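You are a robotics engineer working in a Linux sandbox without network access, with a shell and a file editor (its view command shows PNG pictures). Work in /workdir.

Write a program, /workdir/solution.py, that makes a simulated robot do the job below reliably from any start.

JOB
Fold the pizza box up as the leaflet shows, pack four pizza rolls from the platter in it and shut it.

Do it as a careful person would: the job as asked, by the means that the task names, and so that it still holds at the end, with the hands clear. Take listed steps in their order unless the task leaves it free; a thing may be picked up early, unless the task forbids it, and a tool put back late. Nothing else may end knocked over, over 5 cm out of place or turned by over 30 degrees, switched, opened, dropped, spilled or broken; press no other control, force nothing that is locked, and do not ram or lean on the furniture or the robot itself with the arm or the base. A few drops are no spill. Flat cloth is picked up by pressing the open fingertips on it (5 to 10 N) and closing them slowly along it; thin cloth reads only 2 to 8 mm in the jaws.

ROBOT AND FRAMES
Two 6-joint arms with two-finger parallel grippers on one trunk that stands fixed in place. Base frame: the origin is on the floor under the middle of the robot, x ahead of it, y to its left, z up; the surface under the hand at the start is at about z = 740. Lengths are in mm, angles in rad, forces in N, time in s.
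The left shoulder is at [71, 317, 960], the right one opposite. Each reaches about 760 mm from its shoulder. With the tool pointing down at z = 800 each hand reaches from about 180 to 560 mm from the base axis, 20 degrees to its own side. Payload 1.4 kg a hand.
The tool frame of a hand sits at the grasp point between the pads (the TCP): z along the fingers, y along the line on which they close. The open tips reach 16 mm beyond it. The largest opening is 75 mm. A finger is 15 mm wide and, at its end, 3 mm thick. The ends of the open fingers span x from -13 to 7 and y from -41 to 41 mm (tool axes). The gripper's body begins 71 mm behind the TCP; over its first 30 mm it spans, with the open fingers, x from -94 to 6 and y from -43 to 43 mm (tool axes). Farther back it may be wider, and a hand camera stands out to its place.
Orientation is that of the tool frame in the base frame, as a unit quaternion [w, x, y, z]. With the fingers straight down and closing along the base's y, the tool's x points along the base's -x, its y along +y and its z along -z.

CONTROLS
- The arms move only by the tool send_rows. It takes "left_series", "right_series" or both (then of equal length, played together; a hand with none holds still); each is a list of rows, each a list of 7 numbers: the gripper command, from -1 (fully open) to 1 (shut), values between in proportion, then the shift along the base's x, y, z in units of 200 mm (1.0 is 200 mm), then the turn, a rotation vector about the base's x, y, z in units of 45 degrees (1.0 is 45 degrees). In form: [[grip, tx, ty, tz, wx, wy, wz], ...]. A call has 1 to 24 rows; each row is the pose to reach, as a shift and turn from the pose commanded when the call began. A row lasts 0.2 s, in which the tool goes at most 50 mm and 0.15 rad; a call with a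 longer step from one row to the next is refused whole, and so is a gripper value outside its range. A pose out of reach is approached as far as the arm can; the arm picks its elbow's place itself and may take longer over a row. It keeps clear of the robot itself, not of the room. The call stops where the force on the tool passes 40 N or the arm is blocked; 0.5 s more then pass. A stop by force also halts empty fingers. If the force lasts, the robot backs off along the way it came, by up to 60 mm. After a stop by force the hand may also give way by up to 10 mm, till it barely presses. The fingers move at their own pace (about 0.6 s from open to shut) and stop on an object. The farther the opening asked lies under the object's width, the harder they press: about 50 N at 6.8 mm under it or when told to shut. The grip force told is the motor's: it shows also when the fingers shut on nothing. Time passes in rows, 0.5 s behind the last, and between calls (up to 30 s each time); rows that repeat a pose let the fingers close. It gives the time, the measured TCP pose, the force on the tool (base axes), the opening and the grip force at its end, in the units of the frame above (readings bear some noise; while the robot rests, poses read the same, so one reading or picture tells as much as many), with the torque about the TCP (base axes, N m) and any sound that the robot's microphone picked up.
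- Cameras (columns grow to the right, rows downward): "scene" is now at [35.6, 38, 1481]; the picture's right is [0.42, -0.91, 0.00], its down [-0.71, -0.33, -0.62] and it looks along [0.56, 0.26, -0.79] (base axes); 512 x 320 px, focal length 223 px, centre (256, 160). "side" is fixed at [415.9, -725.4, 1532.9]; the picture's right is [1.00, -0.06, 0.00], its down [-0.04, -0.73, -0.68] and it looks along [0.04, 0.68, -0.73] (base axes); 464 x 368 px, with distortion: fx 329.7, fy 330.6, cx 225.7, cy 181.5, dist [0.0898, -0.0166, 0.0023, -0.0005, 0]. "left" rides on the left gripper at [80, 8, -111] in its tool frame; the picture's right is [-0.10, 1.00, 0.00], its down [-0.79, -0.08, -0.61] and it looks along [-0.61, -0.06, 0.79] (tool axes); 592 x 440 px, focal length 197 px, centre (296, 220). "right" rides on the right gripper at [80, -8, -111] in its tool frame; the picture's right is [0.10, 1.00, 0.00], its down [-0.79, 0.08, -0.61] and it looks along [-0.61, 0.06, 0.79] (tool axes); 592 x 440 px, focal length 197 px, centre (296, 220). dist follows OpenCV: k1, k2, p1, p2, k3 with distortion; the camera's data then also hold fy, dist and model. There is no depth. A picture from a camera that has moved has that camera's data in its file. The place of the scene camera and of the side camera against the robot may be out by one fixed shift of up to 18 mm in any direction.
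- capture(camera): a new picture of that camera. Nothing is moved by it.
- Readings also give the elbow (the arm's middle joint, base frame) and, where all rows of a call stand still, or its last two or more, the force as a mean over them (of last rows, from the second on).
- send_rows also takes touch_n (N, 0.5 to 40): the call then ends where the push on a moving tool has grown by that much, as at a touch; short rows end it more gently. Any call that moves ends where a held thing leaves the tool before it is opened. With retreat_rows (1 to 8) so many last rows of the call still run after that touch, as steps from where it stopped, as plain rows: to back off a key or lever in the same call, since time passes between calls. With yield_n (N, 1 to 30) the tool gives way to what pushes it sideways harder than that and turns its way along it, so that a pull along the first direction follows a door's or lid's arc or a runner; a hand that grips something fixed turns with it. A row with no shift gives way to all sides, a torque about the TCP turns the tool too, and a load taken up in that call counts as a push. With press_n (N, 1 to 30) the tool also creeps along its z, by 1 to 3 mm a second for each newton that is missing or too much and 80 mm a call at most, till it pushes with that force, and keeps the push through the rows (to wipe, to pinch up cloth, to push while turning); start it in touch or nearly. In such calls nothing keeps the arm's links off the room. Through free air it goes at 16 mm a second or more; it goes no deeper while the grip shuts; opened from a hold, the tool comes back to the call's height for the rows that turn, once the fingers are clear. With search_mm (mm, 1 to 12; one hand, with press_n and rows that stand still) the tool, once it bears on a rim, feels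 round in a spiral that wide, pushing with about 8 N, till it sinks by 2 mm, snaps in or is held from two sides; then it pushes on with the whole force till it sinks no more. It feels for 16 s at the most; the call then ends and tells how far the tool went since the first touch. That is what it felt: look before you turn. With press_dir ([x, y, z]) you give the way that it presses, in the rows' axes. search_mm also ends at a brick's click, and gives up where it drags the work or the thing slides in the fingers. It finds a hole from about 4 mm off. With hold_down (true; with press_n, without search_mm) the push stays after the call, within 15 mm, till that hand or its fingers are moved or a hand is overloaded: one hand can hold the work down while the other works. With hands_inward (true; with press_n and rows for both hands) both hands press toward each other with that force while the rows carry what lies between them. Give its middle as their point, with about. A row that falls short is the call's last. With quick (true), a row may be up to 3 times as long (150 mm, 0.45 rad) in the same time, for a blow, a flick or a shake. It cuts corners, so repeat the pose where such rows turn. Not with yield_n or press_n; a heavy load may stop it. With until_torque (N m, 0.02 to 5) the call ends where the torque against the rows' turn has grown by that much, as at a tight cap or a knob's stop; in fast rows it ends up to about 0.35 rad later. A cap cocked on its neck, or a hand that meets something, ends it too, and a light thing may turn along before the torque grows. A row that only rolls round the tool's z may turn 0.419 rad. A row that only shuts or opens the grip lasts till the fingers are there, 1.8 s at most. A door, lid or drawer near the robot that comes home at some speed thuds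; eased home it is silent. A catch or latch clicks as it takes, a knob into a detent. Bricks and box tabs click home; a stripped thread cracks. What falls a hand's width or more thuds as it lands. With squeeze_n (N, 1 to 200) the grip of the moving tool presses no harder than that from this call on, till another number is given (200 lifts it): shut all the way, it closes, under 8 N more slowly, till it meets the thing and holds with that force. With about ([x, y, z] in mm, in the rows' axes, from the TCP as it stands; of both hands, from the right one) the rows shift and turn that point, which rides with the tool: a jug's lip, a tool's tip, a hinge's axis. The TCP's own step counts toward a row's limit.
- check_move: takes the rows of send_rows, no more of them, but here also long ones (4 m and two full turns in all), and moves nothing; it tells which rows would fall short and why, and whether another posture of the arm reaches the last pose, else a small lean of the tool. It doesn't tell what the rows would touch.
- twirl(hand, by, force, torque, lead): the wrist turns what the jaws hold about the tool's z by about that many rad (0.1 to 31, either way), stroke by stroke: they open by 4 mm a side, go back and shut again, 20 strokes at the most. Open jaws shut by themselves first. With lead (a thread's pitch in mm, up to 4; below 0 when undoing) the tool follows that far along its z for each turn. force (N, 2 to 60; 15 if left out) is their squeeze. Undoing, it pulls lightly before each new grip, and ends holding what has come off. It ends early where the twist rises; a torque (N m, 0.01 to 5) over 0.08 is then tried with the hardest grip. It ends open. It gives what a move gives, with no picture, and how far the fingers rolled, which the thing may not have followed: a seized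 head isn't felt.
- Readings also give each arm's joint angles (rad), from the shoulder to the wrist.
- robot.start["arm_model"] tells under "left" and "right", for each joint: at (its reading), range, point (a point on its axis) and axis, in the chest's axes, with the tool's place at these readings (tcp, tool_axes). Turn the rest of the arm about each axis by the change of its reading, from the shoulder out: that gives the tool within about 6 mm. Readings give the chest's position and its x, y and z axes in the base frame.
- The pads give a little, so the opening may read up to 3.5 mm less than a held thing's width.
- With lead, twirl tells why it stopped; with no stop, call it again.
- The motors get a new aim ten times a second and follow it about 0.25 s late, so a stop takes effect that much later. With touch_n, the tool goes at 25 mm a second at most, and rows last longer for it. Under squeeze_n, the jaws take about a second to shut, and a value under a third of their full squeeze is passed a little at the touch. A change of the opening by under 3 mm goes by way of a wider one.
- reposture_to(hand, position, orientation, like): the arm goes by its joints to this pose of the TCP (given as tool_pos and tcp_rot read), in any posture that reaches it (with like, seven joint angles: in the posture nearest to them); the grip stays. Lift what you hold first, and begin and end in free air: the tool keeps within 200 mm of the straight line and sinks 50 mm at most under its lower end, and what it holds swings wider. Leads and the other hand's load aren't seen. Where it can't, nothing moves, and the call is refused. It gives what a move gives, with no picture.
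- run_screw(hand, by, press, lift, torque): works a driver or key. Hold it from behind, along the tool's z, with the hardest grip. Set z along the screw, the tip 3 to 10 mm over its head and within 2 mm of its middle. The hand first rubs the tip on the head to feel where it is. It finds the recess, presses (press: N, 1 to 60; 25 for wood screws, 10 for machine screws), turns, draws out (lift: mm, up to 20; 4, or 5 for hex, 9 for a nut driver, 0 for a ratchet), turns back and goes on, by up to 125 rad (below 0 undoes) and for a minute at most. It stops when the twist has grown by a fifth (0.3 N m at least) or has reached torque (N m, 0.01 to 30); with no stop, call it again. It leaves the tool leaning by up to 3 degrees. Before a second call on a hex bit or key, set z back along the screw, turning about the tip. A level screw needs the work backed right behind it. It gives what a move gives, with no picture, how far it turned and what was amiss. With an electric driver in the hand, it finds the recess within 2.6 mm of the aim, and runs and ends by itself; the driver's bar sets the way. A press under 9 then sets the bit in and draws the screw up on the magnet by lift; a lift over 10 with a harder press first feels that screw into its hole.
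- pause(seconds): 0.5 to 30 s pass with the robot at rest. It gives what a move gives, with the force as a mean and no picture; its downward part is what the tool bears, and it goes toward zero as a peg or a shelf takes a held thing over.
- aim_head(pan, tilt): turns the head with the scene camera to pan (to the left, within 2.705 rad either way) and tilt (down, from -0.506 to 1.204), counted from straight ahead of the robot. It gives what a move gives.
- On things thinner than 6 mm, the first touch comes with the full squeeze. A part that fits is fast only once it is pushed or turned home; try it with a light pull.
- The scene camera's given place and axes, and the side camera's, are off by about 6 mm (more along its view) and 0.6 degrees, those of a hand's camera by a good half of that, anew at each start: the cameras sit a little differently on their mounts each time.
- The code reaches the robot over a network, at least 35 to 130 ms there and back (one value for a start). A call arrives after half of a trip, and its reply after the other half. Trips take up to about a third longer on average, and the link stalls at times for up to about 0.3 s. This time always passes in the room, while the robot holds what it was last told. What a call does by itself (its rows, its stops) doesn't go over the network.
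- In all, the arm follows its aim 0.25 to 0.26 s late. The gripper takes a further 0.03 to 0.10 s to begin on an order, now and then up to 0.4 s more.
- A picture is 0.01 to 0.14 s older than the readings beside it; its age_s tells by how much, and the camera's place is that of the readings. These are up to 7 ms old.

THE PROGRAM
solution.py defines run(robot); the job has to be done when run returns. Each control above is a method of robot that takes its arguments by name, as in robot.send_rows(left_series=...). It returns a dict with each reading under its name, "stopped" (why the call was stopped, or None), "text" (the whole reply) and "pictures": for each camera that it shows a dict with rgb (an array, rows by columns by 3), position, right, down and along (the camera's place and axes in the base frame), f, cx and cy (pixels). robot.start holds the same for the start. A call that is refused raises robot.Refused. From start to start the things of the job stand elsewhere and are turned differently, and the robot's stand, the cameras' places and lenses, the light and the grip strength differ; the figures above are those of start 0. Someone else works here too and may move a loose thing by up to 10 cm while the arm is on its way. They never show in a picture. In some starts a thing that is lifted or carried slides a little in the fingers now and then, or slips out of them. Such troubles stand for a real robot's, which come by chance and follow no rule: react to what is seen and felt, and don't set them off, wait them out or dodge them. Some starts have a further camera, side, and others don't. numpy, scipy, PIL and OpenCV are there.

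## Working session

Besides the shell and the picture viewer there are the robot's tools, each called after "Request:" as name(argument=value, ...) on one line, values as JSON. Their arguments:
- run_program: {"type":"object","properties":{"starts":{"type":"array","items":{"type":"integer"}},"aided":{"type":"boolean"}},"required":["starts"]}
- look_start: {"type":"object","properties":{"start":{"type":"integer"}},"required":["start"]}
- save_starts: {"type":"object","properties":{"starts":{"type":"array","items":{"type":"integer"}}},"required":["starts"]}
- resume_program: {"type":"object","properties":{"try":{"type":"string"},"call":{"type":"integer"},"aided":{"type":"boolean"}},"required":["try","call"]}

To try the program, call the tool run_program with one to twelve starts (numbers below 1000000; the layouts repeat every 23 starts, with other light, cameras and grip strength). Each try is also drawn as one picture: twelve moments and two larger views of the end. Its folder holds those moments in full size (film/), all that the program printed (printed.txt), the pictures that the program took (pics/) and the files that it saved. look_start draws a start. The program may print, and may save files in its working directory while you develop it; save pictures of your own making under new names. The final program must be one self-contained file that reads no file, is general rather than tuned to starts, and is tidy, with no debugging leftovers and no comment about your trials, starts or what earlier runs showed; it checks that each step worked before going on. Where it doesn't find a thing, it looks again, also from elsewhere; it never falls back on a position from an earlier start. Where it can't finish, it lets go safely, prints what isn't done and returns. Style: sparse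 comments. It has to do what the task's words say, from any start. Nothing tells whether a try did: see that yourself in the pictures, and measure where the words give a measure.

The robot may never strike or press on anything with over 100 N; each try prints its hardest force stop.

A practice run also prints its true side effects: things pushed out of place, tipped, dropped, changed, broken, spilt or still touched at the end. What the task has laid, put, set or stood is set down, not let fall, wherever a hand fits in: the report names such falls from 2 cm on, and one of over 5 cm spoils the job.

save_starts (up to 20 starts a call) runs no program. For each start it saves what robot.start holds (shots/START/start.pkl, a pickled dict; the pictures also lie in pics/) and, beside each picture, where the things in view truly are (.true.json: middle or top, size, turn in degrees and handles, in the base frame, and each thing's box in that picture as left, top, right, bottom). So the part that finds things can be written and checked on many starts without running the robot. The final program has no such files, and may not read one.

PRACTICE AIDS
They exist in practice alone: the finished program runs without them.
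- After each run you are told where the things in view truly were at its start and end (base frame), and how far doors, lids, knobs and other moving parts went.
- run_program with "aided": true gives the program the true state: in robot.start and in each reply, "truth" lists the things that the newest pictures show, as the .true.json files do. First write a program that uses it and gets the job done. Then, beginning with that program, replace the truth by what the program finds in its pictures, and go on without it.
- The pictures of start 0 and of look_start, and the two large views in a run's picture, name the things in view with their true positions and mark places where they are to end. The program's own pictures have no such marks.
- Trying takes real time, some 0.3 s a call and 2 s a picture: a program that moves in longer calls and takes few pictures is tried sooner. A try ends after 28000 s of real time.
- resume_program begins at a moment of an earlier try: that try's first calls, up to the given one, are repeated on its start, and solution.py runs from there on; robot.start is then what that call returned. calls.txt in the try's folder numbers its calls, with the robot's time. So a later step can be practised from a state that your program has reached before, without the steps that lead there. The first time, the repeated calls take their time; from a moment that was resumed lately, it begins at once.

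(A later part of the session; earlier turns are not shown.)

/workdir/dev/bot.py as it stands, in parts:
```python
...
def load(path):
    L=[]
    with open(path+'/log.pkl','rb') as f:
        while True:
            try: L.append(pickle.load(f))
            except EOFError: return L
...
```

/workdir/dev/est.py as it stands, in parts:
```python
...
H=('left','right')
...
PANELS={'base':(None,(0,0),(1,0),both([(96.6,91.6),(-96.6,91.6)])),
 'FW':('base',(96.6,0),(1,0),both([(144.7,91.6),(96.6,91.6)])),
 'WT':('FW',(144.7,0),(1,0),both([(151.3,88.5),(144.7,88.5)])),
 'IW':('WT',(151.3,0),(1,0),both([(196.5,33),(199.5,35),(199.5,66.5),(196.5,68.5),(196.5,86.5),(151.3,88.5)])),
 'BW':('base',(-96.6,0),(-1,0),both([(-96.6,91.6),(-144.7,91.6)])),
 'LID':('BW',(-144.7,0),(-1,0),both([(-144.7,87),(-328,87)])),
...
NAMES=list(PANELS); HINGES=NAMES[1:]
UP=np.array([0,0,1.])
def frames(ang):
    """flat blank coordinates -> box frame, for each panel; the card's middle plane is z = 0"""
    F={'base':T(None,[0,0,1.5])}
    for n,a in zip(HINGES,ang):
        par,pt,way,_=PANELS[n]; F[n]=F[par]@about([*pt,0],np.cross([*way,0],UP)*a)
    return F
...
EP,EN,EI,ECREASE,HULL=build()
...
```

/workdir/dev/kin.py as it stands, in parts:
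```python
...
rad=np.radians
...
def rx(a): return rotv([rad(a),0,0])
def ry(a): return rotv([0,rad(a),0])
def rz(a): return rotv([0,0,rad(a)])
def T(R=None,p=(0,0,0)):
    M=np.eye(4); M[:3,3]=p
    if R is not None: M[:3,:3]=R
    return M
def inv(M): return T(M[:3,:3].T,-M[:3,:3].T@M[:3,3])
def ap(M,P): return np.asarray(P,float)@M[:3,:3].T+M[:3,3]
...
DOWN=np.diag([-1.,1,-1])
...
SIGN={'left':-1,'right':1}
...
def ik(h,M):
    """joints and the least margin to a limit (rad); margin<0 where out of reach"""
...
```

View /workdir/tmp/m.png

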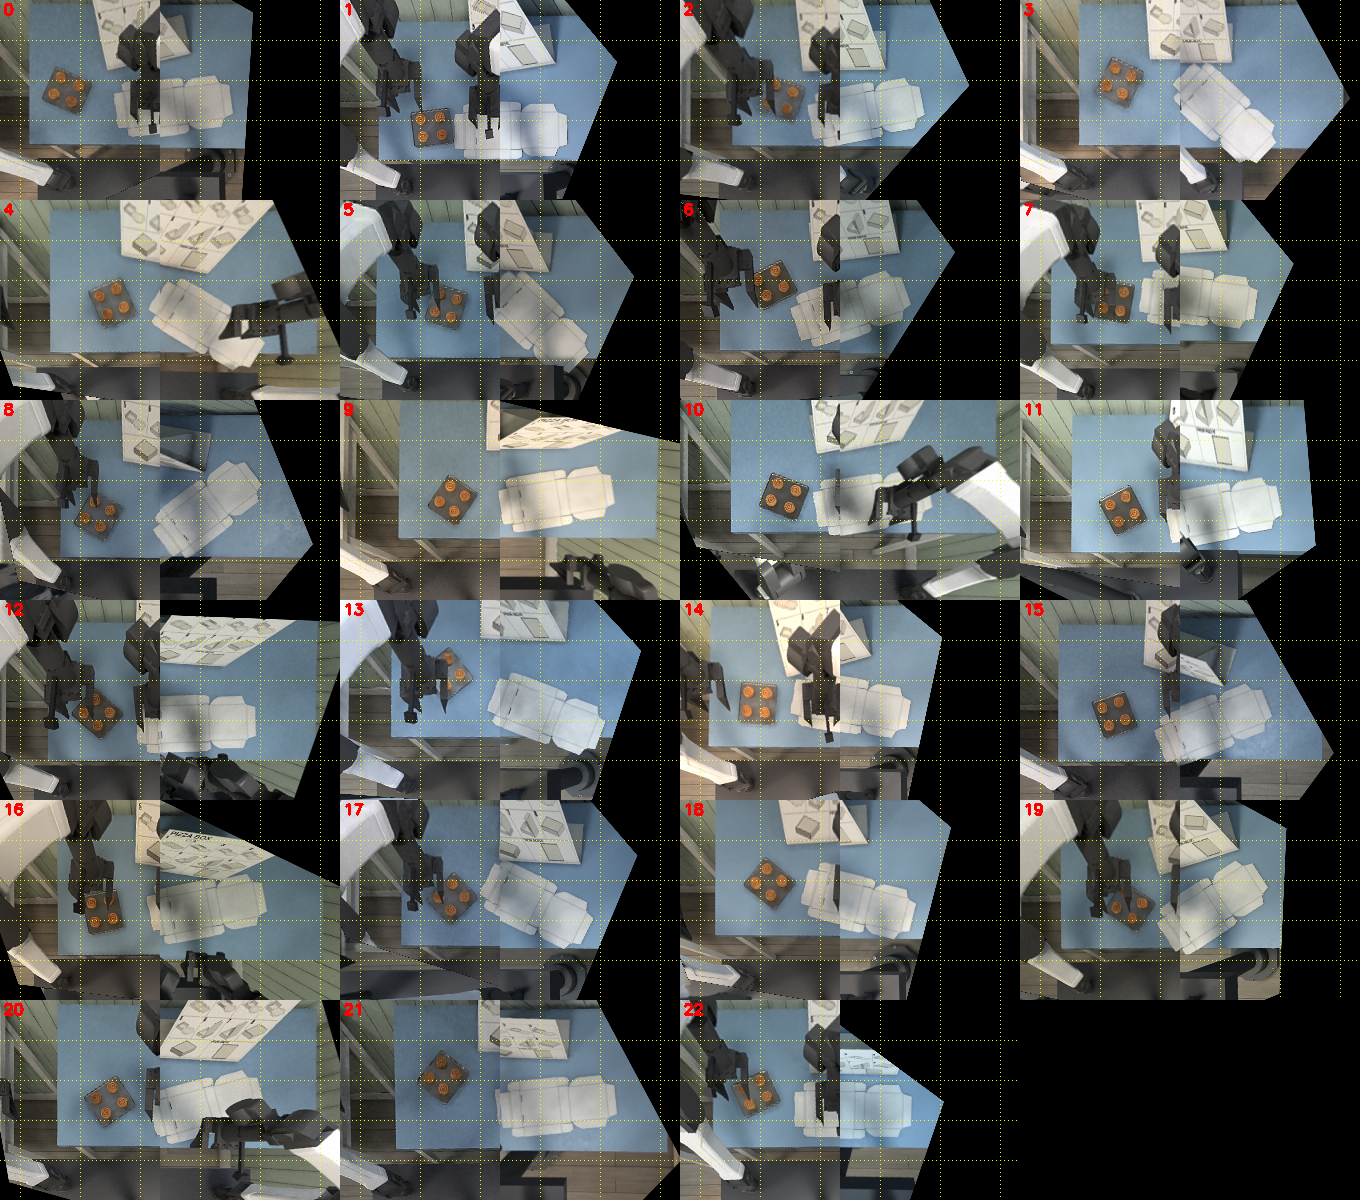

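```bash
cd /workdir; cut -c1-170 runs/020_start12/out.txt | head -60; echo; cut -c1-170 runs/022_start12/out.txt | head -40;  echo; cut -c1-170 runs/023_start12/out.txt | head -50; python3 - <<'E'
import sys; sys.path.insert(0,'dev')
from bot import *
L=load('runs/020_start12')
for i,(n,kw,r) in enumerate(L[14:58],14):
    if n=='send_rows':
        s=kw.get('right_series') or kw.get('left_series'); print(i,len(s),np.round(np.array(s[-1])*[1,200,200,200,45,45,45],1),round((1-s[0][0])*37.5,1),{k:v for k,v in kw.items() if 'series' not in k},r['right_finger_gap'],r['right_finger_force'])
    else: print(i,n)
E
```

```text
look 1 right (299, 0.97, 3.2) [ 2.7 -7.3  4.1]
look 2 right (250, 0.89, 2.1) [-1.5  1.3 -0.8]
look 3 right (222, 0.97, 5.7) [-1.7 -2.1 -0.3]
MARK pre 13
z t14.7 in[ 29.2 -15.3   1.2] out[54.7 -1.7] ro-2 g70.0/0.1 F[ 4.3 -0.1 22.5] off69 a0.1 [390.0, -195.0, 741.0] 0
g t16.1 in[ 30.2 -18.    0.7] out[44.1 -2.7] ro-3 g62.2/13.6 F[ 3.1 -0.9 22.6] off83 a0.4 [390.0, -195.0, 741.0] 0
ro5 t17.1 in[ 30.8 -18.8   0.7] out[42.9  5.1] ro4 g61.9/12.2 F[ 7.5 -0.6 21.2] off88 a10.3 [390.0, -195.0, 741.0] 0
ro12 t18.1 in[ 31.9 -20.7   0.8] out[39.2 12.5] ro11 g61.0/8.7 F[ 5.7 -0.6 23.3] off102 a20.0 [390.0, -195.0, 741.0] 0
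ro18 t19.8 in[ 30.8 -15.1   1.8] out[26.6 14.2] ro17 g43.5/0.1 F[-4.  -1.3 22.8] off83 a4.7 [391.0, -195.0, 741.0] 0
ro26 t20.8 in[ 32.6 -19.    0.4] out[17.1 17.1] ro25 g39.8/0.1 F[-0.6 -0.7 23. ] off106 a4.7 [392.0, -195.0, 741.0] 0
ro34 t22.0 in[ 32.2 -17.7   1. ] out[15.1 22.8] ro34 g39.4/0.1 F[-2.5 -0.8 21.1] off109 a4.7 [392.0, -195.0, 741.0] 0
ro42 t23.0 in[ 33.1 -19.3  -0.3] out[10.2 25.6] ro41 g39.3/0.0 F[-2.7 -0.7 22.2] off121 a4.7 [392.0, -195.0, 741.0] 0
ro50 t24.1 in[ 33.8 -19.4  -0.8] out[ 5.9 28.9] ro49 g39.0/0.0 F[-1.6 -0.3 22.8] off131 a4.7 [392.0, -195.0, 741.0] 0
open t25.3 in[ 31.7 -14.1   3.9] out[29.3 64.1] ro54 g74.2/0.1 F[-4.8 -0.6  8.8] off54 a4.7 [392.0, -195.0, 741.0] 0
open t27.5 in[ 28.3 -21.9  48.3] out[53.1 48.6] ro0 g75.0/0.1 F[-7.9 -2.2  1. ] off2 a4.7 [391.0, -195.0, 741.0] 0
look 4 right (221, 0.98, 1.2) [0.9 1.2 0.1]
MARK one 25
z t32.6 in[ 29.9 -17.5   1.6] out[57.5  1.9] ro0 g75.0/0.0 F[-2.6  0.6 22.6] off62 a4.7 [391.0, -195.0, 741.0] 0
g t33.7 in[ 29.9 -17.    2.1] out[47.5  4.5] ro2 g64.6/8.7 F[ 2.7  0.6 21. ] off63 a4.7 [392.0, -195.0, 741.0] 0
ro10 t35.0 in[ 30.4 -17.2   1.9] out[33.3 10.2] ro9 g51.1/0.1 F[ 1.3 -0.4 22.4] off69 a5.6 [393.0, -194.0, 741.0] 0
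ro20 t37.3 in[ 31.4 -14.2   1.9] out[-4.4  4.9] ro17 g10.3/0.0 F[-3.   0.2 21. ] off81 a5.6 [396.0, -194.0, 741.0] 0
ro30 t38.3 in[ 32.4 -18.5  -0.2] out[-10.    4.6] ro30 g9.8/0.1 F[-3.2 -0.5 24.5] off107 a5.6 [396.0, -194.0, 741.0] 0
ro40 t39.4 in[ 32.6 -19.2  -1. ] out[-11.9   5. ] ro39 g9.4/0.1 F[ 0.  -0.4 21.4] off124 a5.6 [396.0, -194.0, 741.0] 0
   > 41.1 ['stopped in row 3 (right hand): the arm was blocked (hand on something outside); the commanded pose is now the measured one']
ro50 t41.1 in[33.7 -9.9 10.5] out[-3.5 19. ] ro53 g10.7/0.0 F[0.3 0.7 1.1] off0 a5.6 [397.0, -194.0, 741.0] 0
stay t42.7 in[ 35.4 -22.   -5. ] out[-16.1   1.7] ro48 g9.0/0.0 F[-9.6 -2.5 32.8] off130 a5.6 [397.0, -194.0, 741.0] 0
open t44.0 in[ 33.2 -18.5   1.4] out[23.2 61.9] ro55 g73.5/0.1 F[-6.3 -1.5 15.8] off64 a5.6 [397.0, -194.0, 741.0] 0
open t46.2 in[ 31.9 -27.9  49.4] out[46.4 45.2] ro-3 g74.5/0.1 F[-8.8 -2.2  1.6] off14 a5.6 [396.0, -194.0, 741.0] 0
look 5 right (231, 1.0, 1.5) [-0.4 -0.8  0. ]
MARK k0 41
z t51.6 in[ 28.  -16.8   2.3] out[57.1 -1.8] ro-3 g74.0/0.1 F[-3.1  0.2 21.3] off50 a4.1 [402.0, -192.0, 741.0] 0
g t53.1 in[ 28.3 -17.2   1.4] out[53.1  0.2] ro-1 g70.3/12.6 F[ 1.6  1.6 21.5] off51 a4.3 [402.0, -192.0, 741.0] 0
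ro10 t54.1 in[ 27.8 -18.3   1.8] out[51.2  8.9] ro6 g69.8/9.5 F[ 2.4  1.4 22.9] off59 a15.1 [402.0, -192.0, 741.0] 0
ro20 t55.7 in[ 29.1 -21.6   0.8] out[44.1 18.4] ro15 g68.0/9.6 F[ 0.6  0.1 23.4] off76 a29.2 [402.0, -192.0, 741.0] 0
ro30 t57.0 in[ 30.6 -16.6   1. ] out[37.3 26.7] ro26 g59.7/4.9 F[ 0.8  0.  20.2] off84 a40.8 [400.0, -192.0, 741.0] 0
ro40 t59.2 in[ 29.4 -10.6   1.2] out[ 2.7 10.2] ro34 g16.1/0.1 F[-1.6 -1.4 20. ] off94 a16.4 [401.0, -191.0, 741.0] 0
   > 61.2 ['stopped in row 2 (right hand): the arm was blocked (hand on something outside); the commanded pose is now the measured one']
ro50 t61.2 in[31.3 -3.5 10. ] out[ 3.4 18.1] ro50 g10.7/0.1 F[-1.2  0.2  0.4] off0 a16.4 [402.0, -191.0, 741.0] 0
   > 63.2 ['stopped in row 4 (right hand): the arm was blocked (hand on something outside); the commanded pose is now the measured one']
stay t63.2 in[33.8 -6.4  9.1] out[ 0.6 17.2] ro49 g10.7/0.0 F[-1.3 -0.5  2. ] off0 a16.4 [402.0, -191.0, 741.0] 0
open t64.1 in[ 30.8 -12.3   2.8] out[31.9 62.4] ro54 g74.2/0.0 F[ 1.8 -0.2  9.7] off56 a16.4 [402.0, -191.0, 741.0] 0
open t66.3 in[ 30.6 -19.   60.4] out[55.7 56.4] ro-3 g74.8/0.0 F[-6.6 -1.1 -0.4] off15 a16.4 [399.0, -191.0, 741.0] 0
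look 6 right (219, 0.96, 0.6) [ 0.7  0.5 -0.2]
MARK k1 57
z t71.7 in[ 27.4 -18.9   1.8] out[55.2 -2. ] ro-3 g74.2/0.0 F[-0.1  0.9 21.5] off49 a16.4 [399.0, -191.0, 741.0] 0
g t72.9 in[ 27.  -17.2   1.3] out[45.6 -0.1] ro-1 g62.8/14.2 F[-3.8 -1.3 21.4] off49 a16.4 [400.0, -191.0, 741.0] 0
ro10 t73.8 in[ 27.6 -18.3   2. ] out[42.9  9.3] ro7 g61.6/8.1 F[ 2.8  0.3 21.5] off60 a28.3 [400.0, -191.0, 741.0] 0
ro20 t75.3 in[ 29.4 -20.3   0.4] out[35.6 16.3] ro16 g58.2/7.9 F[ 1.4  0.6 22.2] off78 a41.5 [400.0, -191.0, 741.0] 0
ro30 t76.5 in[ 29.4 -15.1   0.9] out[29.9 23.3] ro27 g50.2/5.1 F[ 1.7 -0.5 19.8] off88 a51.0 [398.0, -191.0, 741.0] 0
   > 78.0 ['stopped in row 2 (right hand): the arm was blocked; the commanded pose is now the measured one']
ro40 t78.0 in[30.8  2.2 10.7] out[33.2 37. ] ro40 g40.6/0.0 F[ 1.   0.2 -0.3] off0 a23.1 [397.0, -192.0, 741.0] 0
   > 80.3 ['stopped in row 6 (right hand): the arm was blocked (hand on something outside); the commanded pose is now the measured one']
ro50 t80.3 in[32.2 -6.1 10.5] out[ 2.2 19.6] ro48 g12.3/0.0 F[ 0.9  0.1 -1. ] off0 a23.1 [392.0, -192.0, 741.0] 0
stay t82.4 in[ 33.5 -20.3  -3.2] out[-13.7   3.5] ro45 g9.4/0.0 F[-4.9 -2.6 24.1] off122 a23.1 [392.0, -192.0, 741.0] 0
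open t83.7 in[ 29.3 -16.4   2.8] out[28.6 61.9] ro53 g74.2/0.0 F[ 3.8 -0.6  6.9] off53 a23.1 [392.0, -192.0, 741.0] 0
open t85.9 in[ 27.7 -22.5  63.3] out[52.4 59.1] ro-3 g75.0/0.0 F[-6.8 -1.7  0.1] off16 a23.1 [388.0, -192.0, 741.0] 0
look 7 right (209, 0.92, 0.2) [-0.5 -0.1  0.1]
MARK k2 73

0.2453518736798105
look 7 right (195, 0.89, 0.9) [-0.9 -0.3  0.3]
pre t71.6 in[51.3  0.8  8.3] out[45.   1.4] ro-9 g44.7/0.1 F[-4.7 -2.1  3.9] T[  4. -10.  -4.] a15.4 [398.0, -192.0, 741.0] 0
a16.4 g41 t72.9 in[51.1  4.   7.7] out[45.   1.3] ro-9 g41.5/0.0 F[ 2.3 -0.6  4.9] T[ 10. -10.  -2.] a15.4 [398.0, -192.0, 741.0] 0
a25 g29 t73.7 in[50.4 12.4  8.5] out[41.3  4.2] ro-9 g29.2/3.7 F[-9.4 -2.1  3.5] T[ 0.  4. -2.] a18.4 [396.0, -191.0, 741.0] 0
a35 g20 t74.5 in[49.2 17.6 14.8] out[38.5 11.8] ro-8 g21.1/4.4 F[ 2.7 -0.5  1.9] T[-8. 16. -5.] a27.1 [395.0, -191.0, 741.0] 0
a47 g14 t75.5 in[49.2 18.5 18.8] out[34.7 16.4] ro-8 g16.3/14.9 F[ 1.5 -1.   2.3] T[-2. 21.  4.] a33.6 [394.0, -191.0, 741.0] 0
a60 g9 t76.5 in[49.  17.3 27.5] out[27.5 26.1] ro-8 g10.3/18.0 F[-3.1 -1.8  2.4] T[-6. 22.  2.] a48.4 [395.0, -190.0, 741.0] 0
a75 g5 t77.6 in[49.3 11.5 32.8] out[18.4 31.9] ro-7 g7.0/21.2 F[ 5.2 -0.1  3.5] T[ 1. 22.  1.] a60.0 [393.0, -190.0, 741.0] 0
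shut t78.4 in[48.1  5.  33.6] out[11.7 32.8] ro-7 g6.8/20.2 F[8.1 1.2 1.8] T[-7. 25. -1.] a61.0 [386.0, -190.0, 741.0] 0
loose t79.8 in[47.4 -2.6 30. ] out[ 8.  28.4] ro-8 g10.7/5.2 F[-0.1 -1.1  0.9] T[-7.  8. -2.] a46.0 [373.0, -189.0, 743.0] 1
deep t80.8 in[47.1  0.6 23.5] out[12.3 22.1] ro-7 g11.8/11.2 F[ 1.5 -0.2  7.1] T[ 2. 17.  1.] a38.9 [373.0, -189.0, 741.0] 0
shut t81.7 in[47.2 -2.6 31. ] out[ 4.3 30. ] ro-8 g7.0/47.0 F[2.5 0.4 9.3] T[14. 32. 11.] a52.6 [373.0, -189.0, 741.0] 0
MARK grip 74
a100 t82.9 in[ 47.7 -10.2  35.1] out[-3.2 35.8] ro6 g7.0/46.6 F[ 0.1 -0.9 15.8] T[33. 65. 10.] a66.5 [373.0, -189.0, 741.0] 0
   > 84.5 ['stopped in row 3 (right hand): the held thing left the tool; the commanded pose is now the measured one']
a120 t84.5 in[48.5  4.  22.1] out[ 4.  22.1] ro30 g0.0/39.8 F[-3.5  0.   0.7] T[  1. -10.  -7.] a24.1 [367.0, -188.0, 741.0] 0
a135 t85.8 in[44.9  0.7 18.6] out[ 0.7 18.6] ro45 g0.0/39.4 F[ 1.9 -0.3  3.5] T[ 8. 13. -1.] a24.0 [367.0, -188.0, 741.0] 0
a150 t87.1 in[45.5  0.1 16.4] out[ 0.1 16.4] ro61 g0.0/40.0 F[0.5 1.4 4.3] T[  2.   3. -10.] a23.0 [367.0, -188.0, 741.0] 0
a135 t88.4 in[45.2 -0.2 16.3] out[-0.2 16.3] ro45 g0.0/40.1 F[-1.4 -0.4 -4.1] T[ 1. -9. -5.] a21.3 [367.0, -188.0, 741.0] 0
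a120 t89.6 in[45.3  1.2 16.7] out[ 1.2 16.7] ro30 g0.0/39.6 F[ 0.8  1.8 -0.4] T[-2. -4. -5.] a21.1 [368.0, -188.0, 741.0] 0
a100 t90.8 in[44.4  6.3 20.2] out[ 6.3 20.2] ro10 g0.0/40.1 F[ 3.   1.4 -1.5] T[-2. -3. -1.] a23.8 [370.0, -187.0, 742.0] 0
a85 t92.0 in[44.6  9.3 21.3] out[ 9.3 21.3] ro-5 g0.0/40.2 F[-10.7  -1.7   2.5] T[-3. -4. -5.] a23.9 [372.0, -187.0, 741.0] 0
open t93.1 in[ 44.4 -11.3  23.9] out[28.4 19.9] ro-6 g39.9/0.0 F[-9.4 -2.2  2.8] T[ 1. -3.  4.] a20.5 [388.0, -187.0, 741.0] 0
open t94.1 in[44.4 -4.9 69. ] out[34.9 65.2] ro-5 g40.0/0.1 F[-0.1  0.5 -2.9] T[ 0. -8.  1.] a24.1 [388.0, -187.0, 741.0] 0
look 8 right (255, 0.92, 0.8) [ 0.   0.4 -0.8]
MARK far 85

pre h18 t98.8 out[45.8  1.5] ro-8 g46.0/0.1 F[-0.4 -0.6 -0.5] T-0.03 a24.1 [388.0, -187.0, 741.0] 0
a24 t100.1 out[40.1  2.6] ro-8 g34.0/0.6 F[-0.5 -0.4  0.5] T-0.03 a24.8 [387.0, -187.0, 741.0] 0
a37 t101.2 out[35.8 14.2] ro-8 g22.1/0.3 F[ 2.1  0.9 -0.1] T0.03 a34.8 [385.0, -187.0, 742.0] 0
a49 t102.2 out[28.7 18.6] ro-8 g15.3/1.8 F[-4.9 -0.2  0.8] T-0.01 a37.1 [379.0, -188.0, 742.0] 0
a62 t103.2 out[20.4 26.5] ro-8 g10.2/7.5 F[4.1 1.2 0. ] T0.14 a48.9 [377.0, -189.0, 741.0] 0
a74 t104.2 out[11.6 31.9] ro-9 g6.9/13.7 F[ 3.9  0.8 -0.1] T0.19 a59.5 [375.0, -190.0, 741.0] 0
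shut t109.8 out[11.1 31.8] ro-8 g6.8/12.9 F[ 3.1  0.7 -0.3] T0.16 a59.8 [375.0, -190.0, 741.0] 0
a90 t110.9 out[ 8.3 34.9] ro-1 g6.9/13.5 F[5.9 1.3 1. ] T0.25 a66.7 [375.0, -190.0, 741.0] 0
held t116.5 out[ 8.1 34.5] ro-1 g6.9/13.4 F[1.6 0.2 2. ] T0.22 a66.7 [375.0, -190.0, 741.0] 0
a70 t118.0 out[14.3 31.5] ro-8 g7.9/0.1 F[-2.3  0.5 -0.3] T-0.01 a35.4 [360.0, -190.0, 742.0] 0
a55 t119.0 out[24.3 25.8] ro-8 g14.8/0.2 F[-3.4 -1.3  0.1] T-0.03 a32.7 [360.0, -190.0, 742.0] 0
a40 t120.0 out[32.9 19.5] ro-8 g21.9/0.4 F[-4.  -0.9  0.9] T-0.03 a26.3 [361.0, -190.0, 741.0] 0
open t121.6 out[44.4 11.6] ro-9 g70.5/0.1 F[ 2.7  0.4 -1.8] T0.01 a26.9 [361.0, -190.0, 741.0] 0
open t122.6 out[45.9 59. ] ro-9 g70.5/0.2 F[-0.5  0.4 -0.9] T-0.03 a26.9 [361.0, -190.0, 741.0] 0
look 9 right (211, 0.89, 1.7) [-1.6 -0.3  0.1]
MARK top90 104
pre h20 t125.8 out[46.7  3.2] ro-8 g45.4/0.1 F[-0.5  0.1  1.8] T0.02 a26.9 [361.0, -190.0, 741.0] 0
a27 t126.7 out[40.1  3.1] ro-8 g33.4/0.5 F[-1.7 -1.   0.2] T-0.03 a26.8 [361.0, -190.0, 741.0] 0
a39 t127.5 out[36.5 13.8] ro-7 g22.5/0.2 F[-1.6  0.4  0.5] T0.0 a37.7 [360.0, -190.0, 741.0] 0
a50 t128.8 out[29.4 18.1] ro-8 g16.2/3.9 F[2.7 0.2 1.7] T0.07 a44.5 [357.0, -191.0, 741.0] 0
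   > 129.9 ['stopped in row 1 (right hand): the held thing left the tool; the commanded pose is now the measured one']
a62 t129.9 out[20.6 25.5] ro-9 g14.1/2.3 F[-7.9 -2.   1.4] T0.0 a44.7 [348.0, -191.0, 744.0] 1
a74 t130.8 out[ 9. 31.] ro-8 g6.1/14.3 F[4.7 1.4 3. ] T0.26 a66.4 [349.0, -191.0, 741.0] 0
shut t136.4 out[ 8.6 30.8] ro-8 g6.0/14.4 F[-0.6  0.1  1.8] T0.18 a66.5 [349.0, -191.0, 741.0] 0
a90 t137.4 out[ 4.9 33.5] ro-1 g6.0/14.2 F[2.5 1.4 4.5] T0.35 a73.7 [349.0, -191.0, 741.0] 0
a105 t138.6 out[-2.5 36. ] ro14 g6.6/17.6 F[-0.5  0.7  7.6] T0.38 a86.6 [349.0, -191.0, 741.0] 0
a120 t139.8 out[ 0.7 36. ] ro32 g6.0/14.9 F[0.3 1.1 3.8] T0.26 a106.8 [367.0, -191.0, 741.0] 0
held t145.4 out[-4.1 31.5] ro31 g1.9/51.7 F[-0.9  0.2  3.1] T0.15 a121.4 [374.0, -192.0, 741.0] 0
a105 t146.7 out[ 4.5 35. ] ro17 g1.9/52.2 F[-2.  -1.6  1.3] T-0.01 a107.3 [374.0, -191.0, 742.0] 0
a90 t147.9 out[13.6 35.8] ro2 g1.9/52.0 F[-4.1 -0.7  2.3] T-0.05 a92.3 [374.0, -190.0, 742.0] 0
a70 t148.9 out[18.  26.1] ro-7 g9.9/0.3 F[-7.5 -1.7  0.3] T-0.1 a72.1 [364.0, -191.0, 741.0] 0
a55 t149.9 out[27.2 19.7] ro-7 g15.9/0.0 F[-2.6 -0.9  0.5] T-0.04 a66.5 [364.0, -191.0, 742.0] 0
a40 t150.9 out[34.8 12.7] ro-8 g24.0/0.3 F[-4.2 -0.8  0.5] T0.02 a61.8 [365.0, -191.0, 741.0] 0
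open t152.0 out[47.   6.6] ro-8 g70.3/0.0 F[ 5.1  1.9 -2.4] T-0.04 a61.8 [365.0, -191.0, 741.0] 0
open t153.0 out[48.3 54.6] ro-8 g70.3/0.0 F[-0.7  0.7 -0.6] T-0.08 a61.8 [365.0, -191.0, 741.0] 0
look 10 right (181, 0.77, 0.9) [ 0.5  0.3 -0.3]
MARK top120 125
pre h32 t157.9 out[24.4 11.5] ro-8 g26.7/0.0 F[ 0.6 -0.1  0.2] T-0.04 a61.8 [365.0, -191.0, 741.0] 0
a62 t159.3 out[19.8 13.3] ro-8 g14.7/0.1 F[-1.5 -1.2  0.3] T-0.05 a61.8 [365.0, -191.0, 741.0] 0
a65 t160.7 out[13.1 14. ] ro-9 g12.8/0.5 F[-6.8 -2.3  1.2] T0.09 a72.6 [368.0, -192.0, 742.0] 0
a68 t162.0 out[15.2 13. ] ro-8 g10.7/0.1 F[ 1.6 -0.6 -0.9] T0.04 a67.9 [366.0, -192.0, 742.0] 0
a71 t163.3 out[12.7 13.8] ro-8 g8.8/0.0 F[ 1.6  0.5 -0.3] T0.04 a71.5 [366.0, -192.0, 742.0] 0
a74 t164.2 out[11.6 14.7] ro-8 g8.8/0.4 F[ 2.4 -0.1  0.1] T0.02 a71.3 [365.0, -192.0, 741.0] 0
shut t165.0 out[ 5.5 16. ] ro-8 g2.1/52.1 F[-0.7 -0.5 -0.1] T0.04 a81.5 [367.0, -192.0, 742.0] 0
a90 t166.0 out[ 4.9 16.2] ro-1 g2.1/51.8 F[4.  0.4 0.5] T0.14 a89.1 [367.0, -192.0, 742.0] 0
a105 t167.2 out[ 0.8 16.7] ro14 g2.1/51.9 F[4.1 0.3 0.3] T0.19 a104.2 [368.0, -192.0, 742.0] 0
a120 t168.4 out[-3.3 16.9] ro29 g2.1/52.0 F[1.8 0.3 0.2] T0.19 a118.7 [368.0, -191.0, 743.0] 1
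a135 t169.8 out[-6.3 17.3] ro44 g2.1/52.1 F[ 1.4 -0.9  4.3] T0.29 a133.2 [369.0, -190.0, 744.0] 2
a150 t171.0 out[-8.  22.7] ro61 g3.4/51.7 F[ 0.2  0.5 11. ] T1.49 a142.7 [369.0, -190.0, 748.0] 4
held t176.6 out[-8.8 21.3] ro61 g2.2/51.5 F[-0.4 -0.8  5.8] T0.32 a146.2 [369.0, -190.0, 748.0] 4
14 5 [ -0.9 -28.1   6.4 -68.    3.3   5.6  -0.1] 70.0 {} 70.0 0.1
15 4 [ -0.5 -34.   -4.3   0.4  -1.2   6.5  -0.9] 56.4 {'squeeze_n': 14} 62.2 13.6
16 2 [ -0.1 -12.9  -4.    4.5  -0.7  -5.4  -0.2] 40.0 {} 61.9 12.2
17 2 [ -0.1 -21.5  -5.1   1.2  -0.7  -2.9  -0.2] 40.0 {} 61.0 8.7
18 4 [ -0.1  17.7   2.5   3.8   0.9 -10.    0.7] 40.0 {} 43.5 0.1
19 2 [ -0.1 -33.4  -6.7  -6.4  -0.7  -2.8   0.1] 40.0 {} 39.8 0.1
20 3 [-0.1 -2.6 -1.5 -3.6  0.  -7.4  0.6] 40.0 {} 39.4 0.1
21 2 [ -0.1 -12.8  -5.2  -9.2  -0.8  -4.7   0.5] 40.0 {} 39.3 0.0
22 2 [ -0.1  -7.   -4.5 -10.3  -1.   -5.4   0.8] 40.0 {} 39.0 0.0
23 3 [ -1.   79.8  16.7  60.4   1.5 -19.8  -0.4] 75.0 {'squeeze_n': 200} 74.2 0.1
24 8 [-1.  50.4  5.5 68.1 -0.8 43.9 -0.9] 75.0 {} 75.0 0.1
25 capture
26 1 [ -1.    6.1  -1.9 -34.7  -0.1  -0.1  -0.2] 75.0 {} 75.0 0.0
27 1 [-1.   0.3 -0.7 -0.7  0.   0.  -0. ] 75.0 {} 75.0 0.0
28 1 [-1.   0.1 -0.7 -0.8  0.   0.  -0. ] 75.0 {} 75.0 0.1
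29 1 [-1.  -0.5 -0.5 -1.1  0.   0.  -0. ] 75.0 {} 75.0 0.1
30 5 [ -1.  -16.8   7.  -66.7   3.1   3.   -0.1] 75.0 {} 75.0 0.0
31 2 [ -0.6 -13.1  -1.3   2.2  -0.1  -0.2  -0.2] 60.0 {'squeeze_n': 12} 64.6 8.7
32 1 [  0.7 -25.   -4.4   3.8  -0.5  -3.2  -0.5] 10.0 {} 51.1 0.1
33 2 [  0.7 -38.9  -7.   -1.9  -0.8  -3.6  -0.3] 10.0 {} 10.3 0.0
34 2 [  0.7 -34.9  -5.1 -10.7  -0.2  -6.2   0.5] 10.0 {} 9.8 0.1
35 2 [  0.7 -15.3  -6.5 -12.7  -1.   -5.9   0.6] 10.0 {} 9.4 0.1
36 3 [  0.7  -6.2  -5.4 -14.7  -1.2  -6.9   1. ] 10.0 {} 10.7 0.0
37 5 [   0.7 -113.5  -20.2  -94.4   -2.2   30.2    2.5] 10.0 {} 9.0 0.0
38 capture
39 3 [ -1.   82.8  16.9  59.9   1.4 -20.6  -0.5] 75.0 {'squeeze_n': 200} 73.5 0.1
40 8 [-1.  66.7  5.9 88.3 -0.7 43.7 -0.9] 75.0 {} 74.5 0.1
41 capture
42 2 [ -1.    4.1   1.6 -45.3  -0.1   0.2  -0.5] 75.0 {} 74.5 0.0
43 1 [-1.   6.7 -0.7  4.6  0.  -0.  -0. ] 75.0 {} 74.5 0.1
44 1 [-1.   3.1  0.1  3.3  0.  -0.  -0. ] 75.0 {} 74.5 0.0
45 1 [-1.  -0.1 -0.3  2.2  0.  -0.  -0. ] 75.0 {} 74.5 0.0
46 5 [ -1.  -16.    7.3 -70.9   3.1   3.2  -0.1] 75.0 {} 74.0 0.1
47 2 [ -0.6 -13.2  -1.2   2.1  -0.1  -0.2  -0.2] 60.0 {'squeeze_n': 12} 70.3 12.6
48 2 [  0.7 -20.7  -4.    3.9  -0.6  -3.6  -0.5] 10.0 {} 69.8 9.5
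49 2 [  0.7 -29.8  -6.1   0.   -0.8  -4.3  -0.3] 10.0 {} 68.0 9.6
50 3 [  0.7 -10.7  -3.1  -0.4  -0.2  -8.2   0.4] 10.0 {} 59.7 4.9
51 2 [  0.7 -26.3  -6.9 -11.   -1.1  -4.9   0.5] 10.0 {} 16.1 0.1
52 2 [  0.7 -32.9  -7.9 -27.   -1.4  -4.9   1.1] 10.0 {} 10.7 0.1
53 4 [   0.7 -113.9  -21.5  -86.2   -1.6   27.6    1.4] 10.0 {} 10.7 0.0
54 capture
55 1 [ -1.  -25.7  -2.1 -22.4   0.    6.2   1.1] 75.0 {'squeeze_n': 200} 74.2 0.0
56 8 [-1.  66.5  5.3 90.  -0.3 43.7 -0.9] 75.0 {} 74.8 0.0
57 capture
```

```bash
cd /workdir; cat > dev/world.py <<'E'
from est import *
def spin(axis,a):
    c,s=np.cos(a),np.sin(a); M=np.tile(np.eye(4),(len(a),1,1)); i,j=(axis+1)%3,(axis+2)%3
    M[:,i,i]=M[:,j,j]=c; M[:,j,i]=s; M[:,i,j]=-s; return M
def links(h,Q):
    s=SIGN[h]; Q=np.atleast_2d(Q).T; A=np.eye(4); F=[]
    for p,ax,a in(([60,-300*s,960],2,s*Q[0]),([20,0,0],1,Q[1]),([0,0,264],1,Q[2]-np.pi/2),([245,0,60],1,Q[3]-np.pi/2),([0,0,-74],0,-s*(Q[4]-np.pi/2)),([0,0,0],2,-s*Q[5])):
        A=A@T(None,p)@spin(ax,a); F.append(A)
    return F+[A@T(DOWN,[-44,0,-166.3])]
def row(a,b,r,n): return [[*c,r] for c in np.linspace(a,b,n)]
ARM=[(1,row([0,0,60],[0,0,264],45,5)),(2,row([0,0,0],[50,0,60],45,2)+row([90,0,60],[245,0,60],40,5)),(3,row([0,0,0],[60,0,-25],42,2)+row([70,0,-74],[0,0,-74],38,3))]
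BODY=row([-44,0,-166],[-44,0,-110],34,3)+row([20,0,-128],[85,0,-118],21,4)+[c for y in(-32,0,32) for c in row([-78,y,-76],[-10,y,-76],18,3)]
def fingers(g):
    return [c for s in(-1,1) for x0,x1,z,r,n in((-4,4,13.5,2.5,2),(-16,3,0,3.5,3),(-31,0,-20,6.5,3),(-48,-5,-40,12,3)) for c in row([x0,s*(g/2+r*.8),z],[x1,s*(g/2+r*.8),z],r,n)]
def spheres(h,Q,g):
    F=links(h,Q); out=[]; rr=[]
    for i,b in ARM+[(6,BODY+fingers(g))]:
        b=np.array(b,float); out.append(np.einsum('nij,kj->nki',F[i][:,:3,:3],b[:,:3])+F[i][:,None,:3,3]); rr.append(b[:,3])
    return np.concatenate(out,1),np.concatenate(rr)
NF=len(fingers(0))
def boxdist(P,lo,hi): return np.linalg.norm(np.maximum(np.maximum(np.subtract(lo,P),P-hi),0),axis=-1)
def to_room(P,r,back=610):
    d=np.minimum(boxdist(P[:,5:],[-300,-430,0],[180,430,880]),boxdist(P[:,5:],[-100,-90,880],[90,90,1600]))
    d=np.minimum(d,(back-P[:,5:,0]+.25*(P[:,5:,2]-740))*.97)
    return (d-r[5:]).min(1)
def to_card(P,r,B,ang,skip=()):
    F=frames(ang); d=P[...,2]-B[2,3]
    for n,(nn,c) in zip(NAMES,HULL):
        if n in skip: continue
        X=ap(inv(B@F[n]),P); d=np.minimum(d,np.hypot(np.maximum((X[...,:2]@nn.T-c).max(-1),0),X[...,2])-1.5)
    return d-r
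def to_arm(P,r,P2,r2):
    k=r>10; k2=r2>10; k[-NF::NF//2]=True; k2[-NF::NF//2]=True
    return (np.linalg.norm(P[:,k,None]-P2[:,None,k2],axis=-1)-r[k,None]-r2[k2]).min((1,2))
def iks(h,Ms):
    s=[ik(h,M) for M in Ms]; return np.array([q for q,_ in s]),min(m for _,m in s)
def angles(**kw): return rad([kw.get(n,0) for n in HINGES])
def crease(ang,n):
    par,pt,way,_=PANELS[n]; y=np.array([*way,0.])
    return frames(ang)[par]@T(np.c_[np.cross(y,UP),y,UP],[*pt,0])
def finger(Hf,x,y,z,phi,g,flip=0,pitch=0,outer=1):
    """the tip of the outer (1) or inner (-1) finger, or the middle (0), at x y z of a crease's frame"""
    R=rx(phi-90)@ry(pitch)@rz(180*flip)@DOWN; side=outer*(-1 if flip else 1); lead=np.clip(.5+R[2,0]*-60,-7,6) if pitch else .5
    return Hf@T(R,np.array([x,y,z],float)-R@[lead,side*g/2,16])
def presser(X,Y,az,lean,flip,z=3):
    return finger(T(rz(az),[X,Y,0]),0,0,z,90,0,flip,lean,0)
WIDTH={'S':48.4,'W':38.5,'L':39}
def wipe_path(w,a0,top,phi0=90):
    """outer tip in the crease's frame: angle, y, z, hand angle"""
    out=[]
    for a in np.linspace(a0,top,int((top-a0)/9)+2):
        phi=np.interp(a,[40,90],[phi0,90]); d=lambda t:np.array([np.cos(rad(t)),np.sin(rad(t))])
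        l0=min((w*np.sin(rad(a0))+1.5)/np.sin(rad(phi0)),.4*w); l=np.interp(a,[45,85],[l0,.4*w])
        p=w*d(a)-l*d(max(phi,a))+1.5*d(a-90)*min(a/60,1)
        out.append((a,*p,phi))
    return out
E
cat > tmp/pl.py <<'E'
import sys,itertools,time; sys.path.insert(0,'dev')
from world import *
np.set_printoptions(precision=1,suppress=True)
def plan(B,ang,n,hp,xs,spots):
    hh=H[hp=='left']; Hf=crease(ang,n); w=WIDTH[n[-1]]; push=[]; hold=[]
    for x,fl,p in itertools.product(xs,(0,1),(-15,0,15)):
        x=x*Hf[0,0] if n!='FL' else x
        Q,m=iks(hp,[B@finger(Hf,x,y,z,phi,30,fl,p) for a,y,z,phi in wipe_path(w,5,165)[::4]])
        if m<.05: continue
        P,r=spheres(hp,Q,30); c=to_room(P,r).min()
        if c>5: push.append((x*(Hf[0,0] if n!='FL' else 1),fl,p,round(m,2),round(c),P,r))
    for (X,Y),az,lean,fl in itertools.product(spots,range(0,360,30),(0,15,28,40),(0,1)):
        q,m=ik(hh,B@presser(X,Y,az,lean,fl))
        if m<.1: continue
        P,r=spheres(hh,q,75); d=to_card(P,r,B,ang)[0]; c=min(to_room(P,r).min(),d[r>5].min())
        if c>4: hold.append((X,Y,az,lean,fl,round(m,2),round(c),P,r))
    res=[]
    for a in push:
        for b in hold:
            d=to_arm(a[-2],a[-1],b[-2],b[-1]).min(); lever=abs(a[0]-b[0]) if n!='FL' else abs(a[0]*Hf[1,0]-b[1])
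            res.append((min(d,35)-lever*.15-abs(a[2])*.3-b[3]*.1,round(d),round(lever),a[:-2],b[:-2]))
    print(n,hp,len(push),len(hold),max(res)[1:] if res else None)
for c in ((400,-200,0),(440,-230,0),(400,-230,-15)):
    B=T(rz(90+c[2]),[c[0],c[1],740]); print(c)
    sp=[(X,Y) for X in(0,50) for Y in(-50,0,50)]
    for hp in H:
        plan(B,angles(),'fS',hp,(-50,0,50),sp); plan(B,angles(fS=90),'nS',hp,(-50,0,50),sp)
for c in ((400,-110,0),(440,-110,0),(400,-40,0),(400,-110,-20)):
    B=T(rz(90+c[2]),[c[0],c[1],740]); print(c)
    A=angles(**{n:90 for n in('nS','fS','nFE','fFE','nBE','fBE','FW','WT','IW')})
    sp=[(X,Y) for X in(-170,-120,-50,0) for Y in(-45,0,45)]
    for n in('fW','nW'): plan(B,A,n,'right',(-210,-250),sp)
    plan(B,A,'FL','right',(0,),sp)
E
sed -i 's/x=x\*Hf\[0,0\] if n!=.FL. else x/x=(x-Hf[0,3])*Hf[0,0] if n!="FL" else x/; s/push.append((x\*(Hf\[0,0\] if n!=.FL. else 1)/push.append((round(x*Hf[0,0]+Hf[0,3]) if n!="FL" else x/' tmp/pl.py; time python3 tmp/pl.py | sed 's/np.float64//g'
```

```text
(400, -200, 0)
fS left 0 333 None
nS left 1 232 (2, 50, (50, 1, 15, (0.06), 32), (0, 0, 180, 40, 0, (0.66), 5))
fS right 17 38 (38, 0, (50, 0, 15, (0.31), 18), (50, 50, 60, 40, 1, (1.04), 22))
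nS right 15 34 (27, 100, (-50, 1, -15, (0.47), 45), (50, -50, 60, 40, 1, (0.52), 8))
(440, -230, 0)
fS left 0 317 None
nS left 0 227 None
fS right 0 12 None
nS right 17 12 (25, 100, (-50, 1, -15, (0.68), 85), (50, 0, 0, 40, 1, (0.14), 25))
(400, -230, -15)
fS left 0 344 None
nS left 0 242 None
fS right 14 18 (33, 0, (50, 0, 0, (0.07), 24), (50, 50, 90, 40, 1, (0.61), 22))
nS right 12 18 (33, 100, (-50, 1, -15, (0.32), 14), (50, -50, 60, 40, 1, (0.17), 8))
(400, -110, 0)
fW right 12 31 (47, 90, (-210, 0, 0, (0.63), 36), (-120, 45, 60, 40, 1, (0.29), 8))
nW right 12 31 (36, 160, (-210, 0, 0, (0.53), 60), (-50, 45, 330, 28, 0, (0.19), 5))
FL right 3 31 (185, 0, (0, 1, 0, (0.77), 104), (0, 0, 330, 15, 0, (0.22), 4))
(440, -110, 0)
fW right 0 15 None
nW right 12 15 (65, 160, (-210, 0, 0, (0.56), 100), (-50, 45, 330, 40, 0, (0.1), 5))
FL right 3 15 (196, 0, (0, 1, 0, (0.65), 64), (0, 0, 0, 28, 1, (0.23), 27))
(400, -40, 0)
fW right 12 96 (43, 40, (-210, 0, 0, (0.47), 35), (-170, 45, 60, 40, 1, (0.48), 10))
nW right 12 96 (45, 80, (-250, 1, -15, (0.59), 60), (-170, -45, 30, 40, 1, (0.15), 16))
FL right 3 96 (196, 0, (0, 1, 0, (0.82), 101), (0, 0, 300, 0, 0, (0.32), 13))
(400, -110, -20)
fW right 12 35 (43, 40, (-210, 0, 0, (0.36), 123), (-170, 45, 60, 40, 1, (0.45), 4))
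nW right 1 35 (25, 210, (-210, 0, 15, (0.54), 6), (0, 0, 0, 40, 1, (0.53), 19))
FL right 1 35 (170, 0, (0, 1, -15, (0.69), 29), (0, 0, 60, 15, 1, (0.12), 28))
real	0m9.903s
user	0m9.877s
sys	0m0.072s
```

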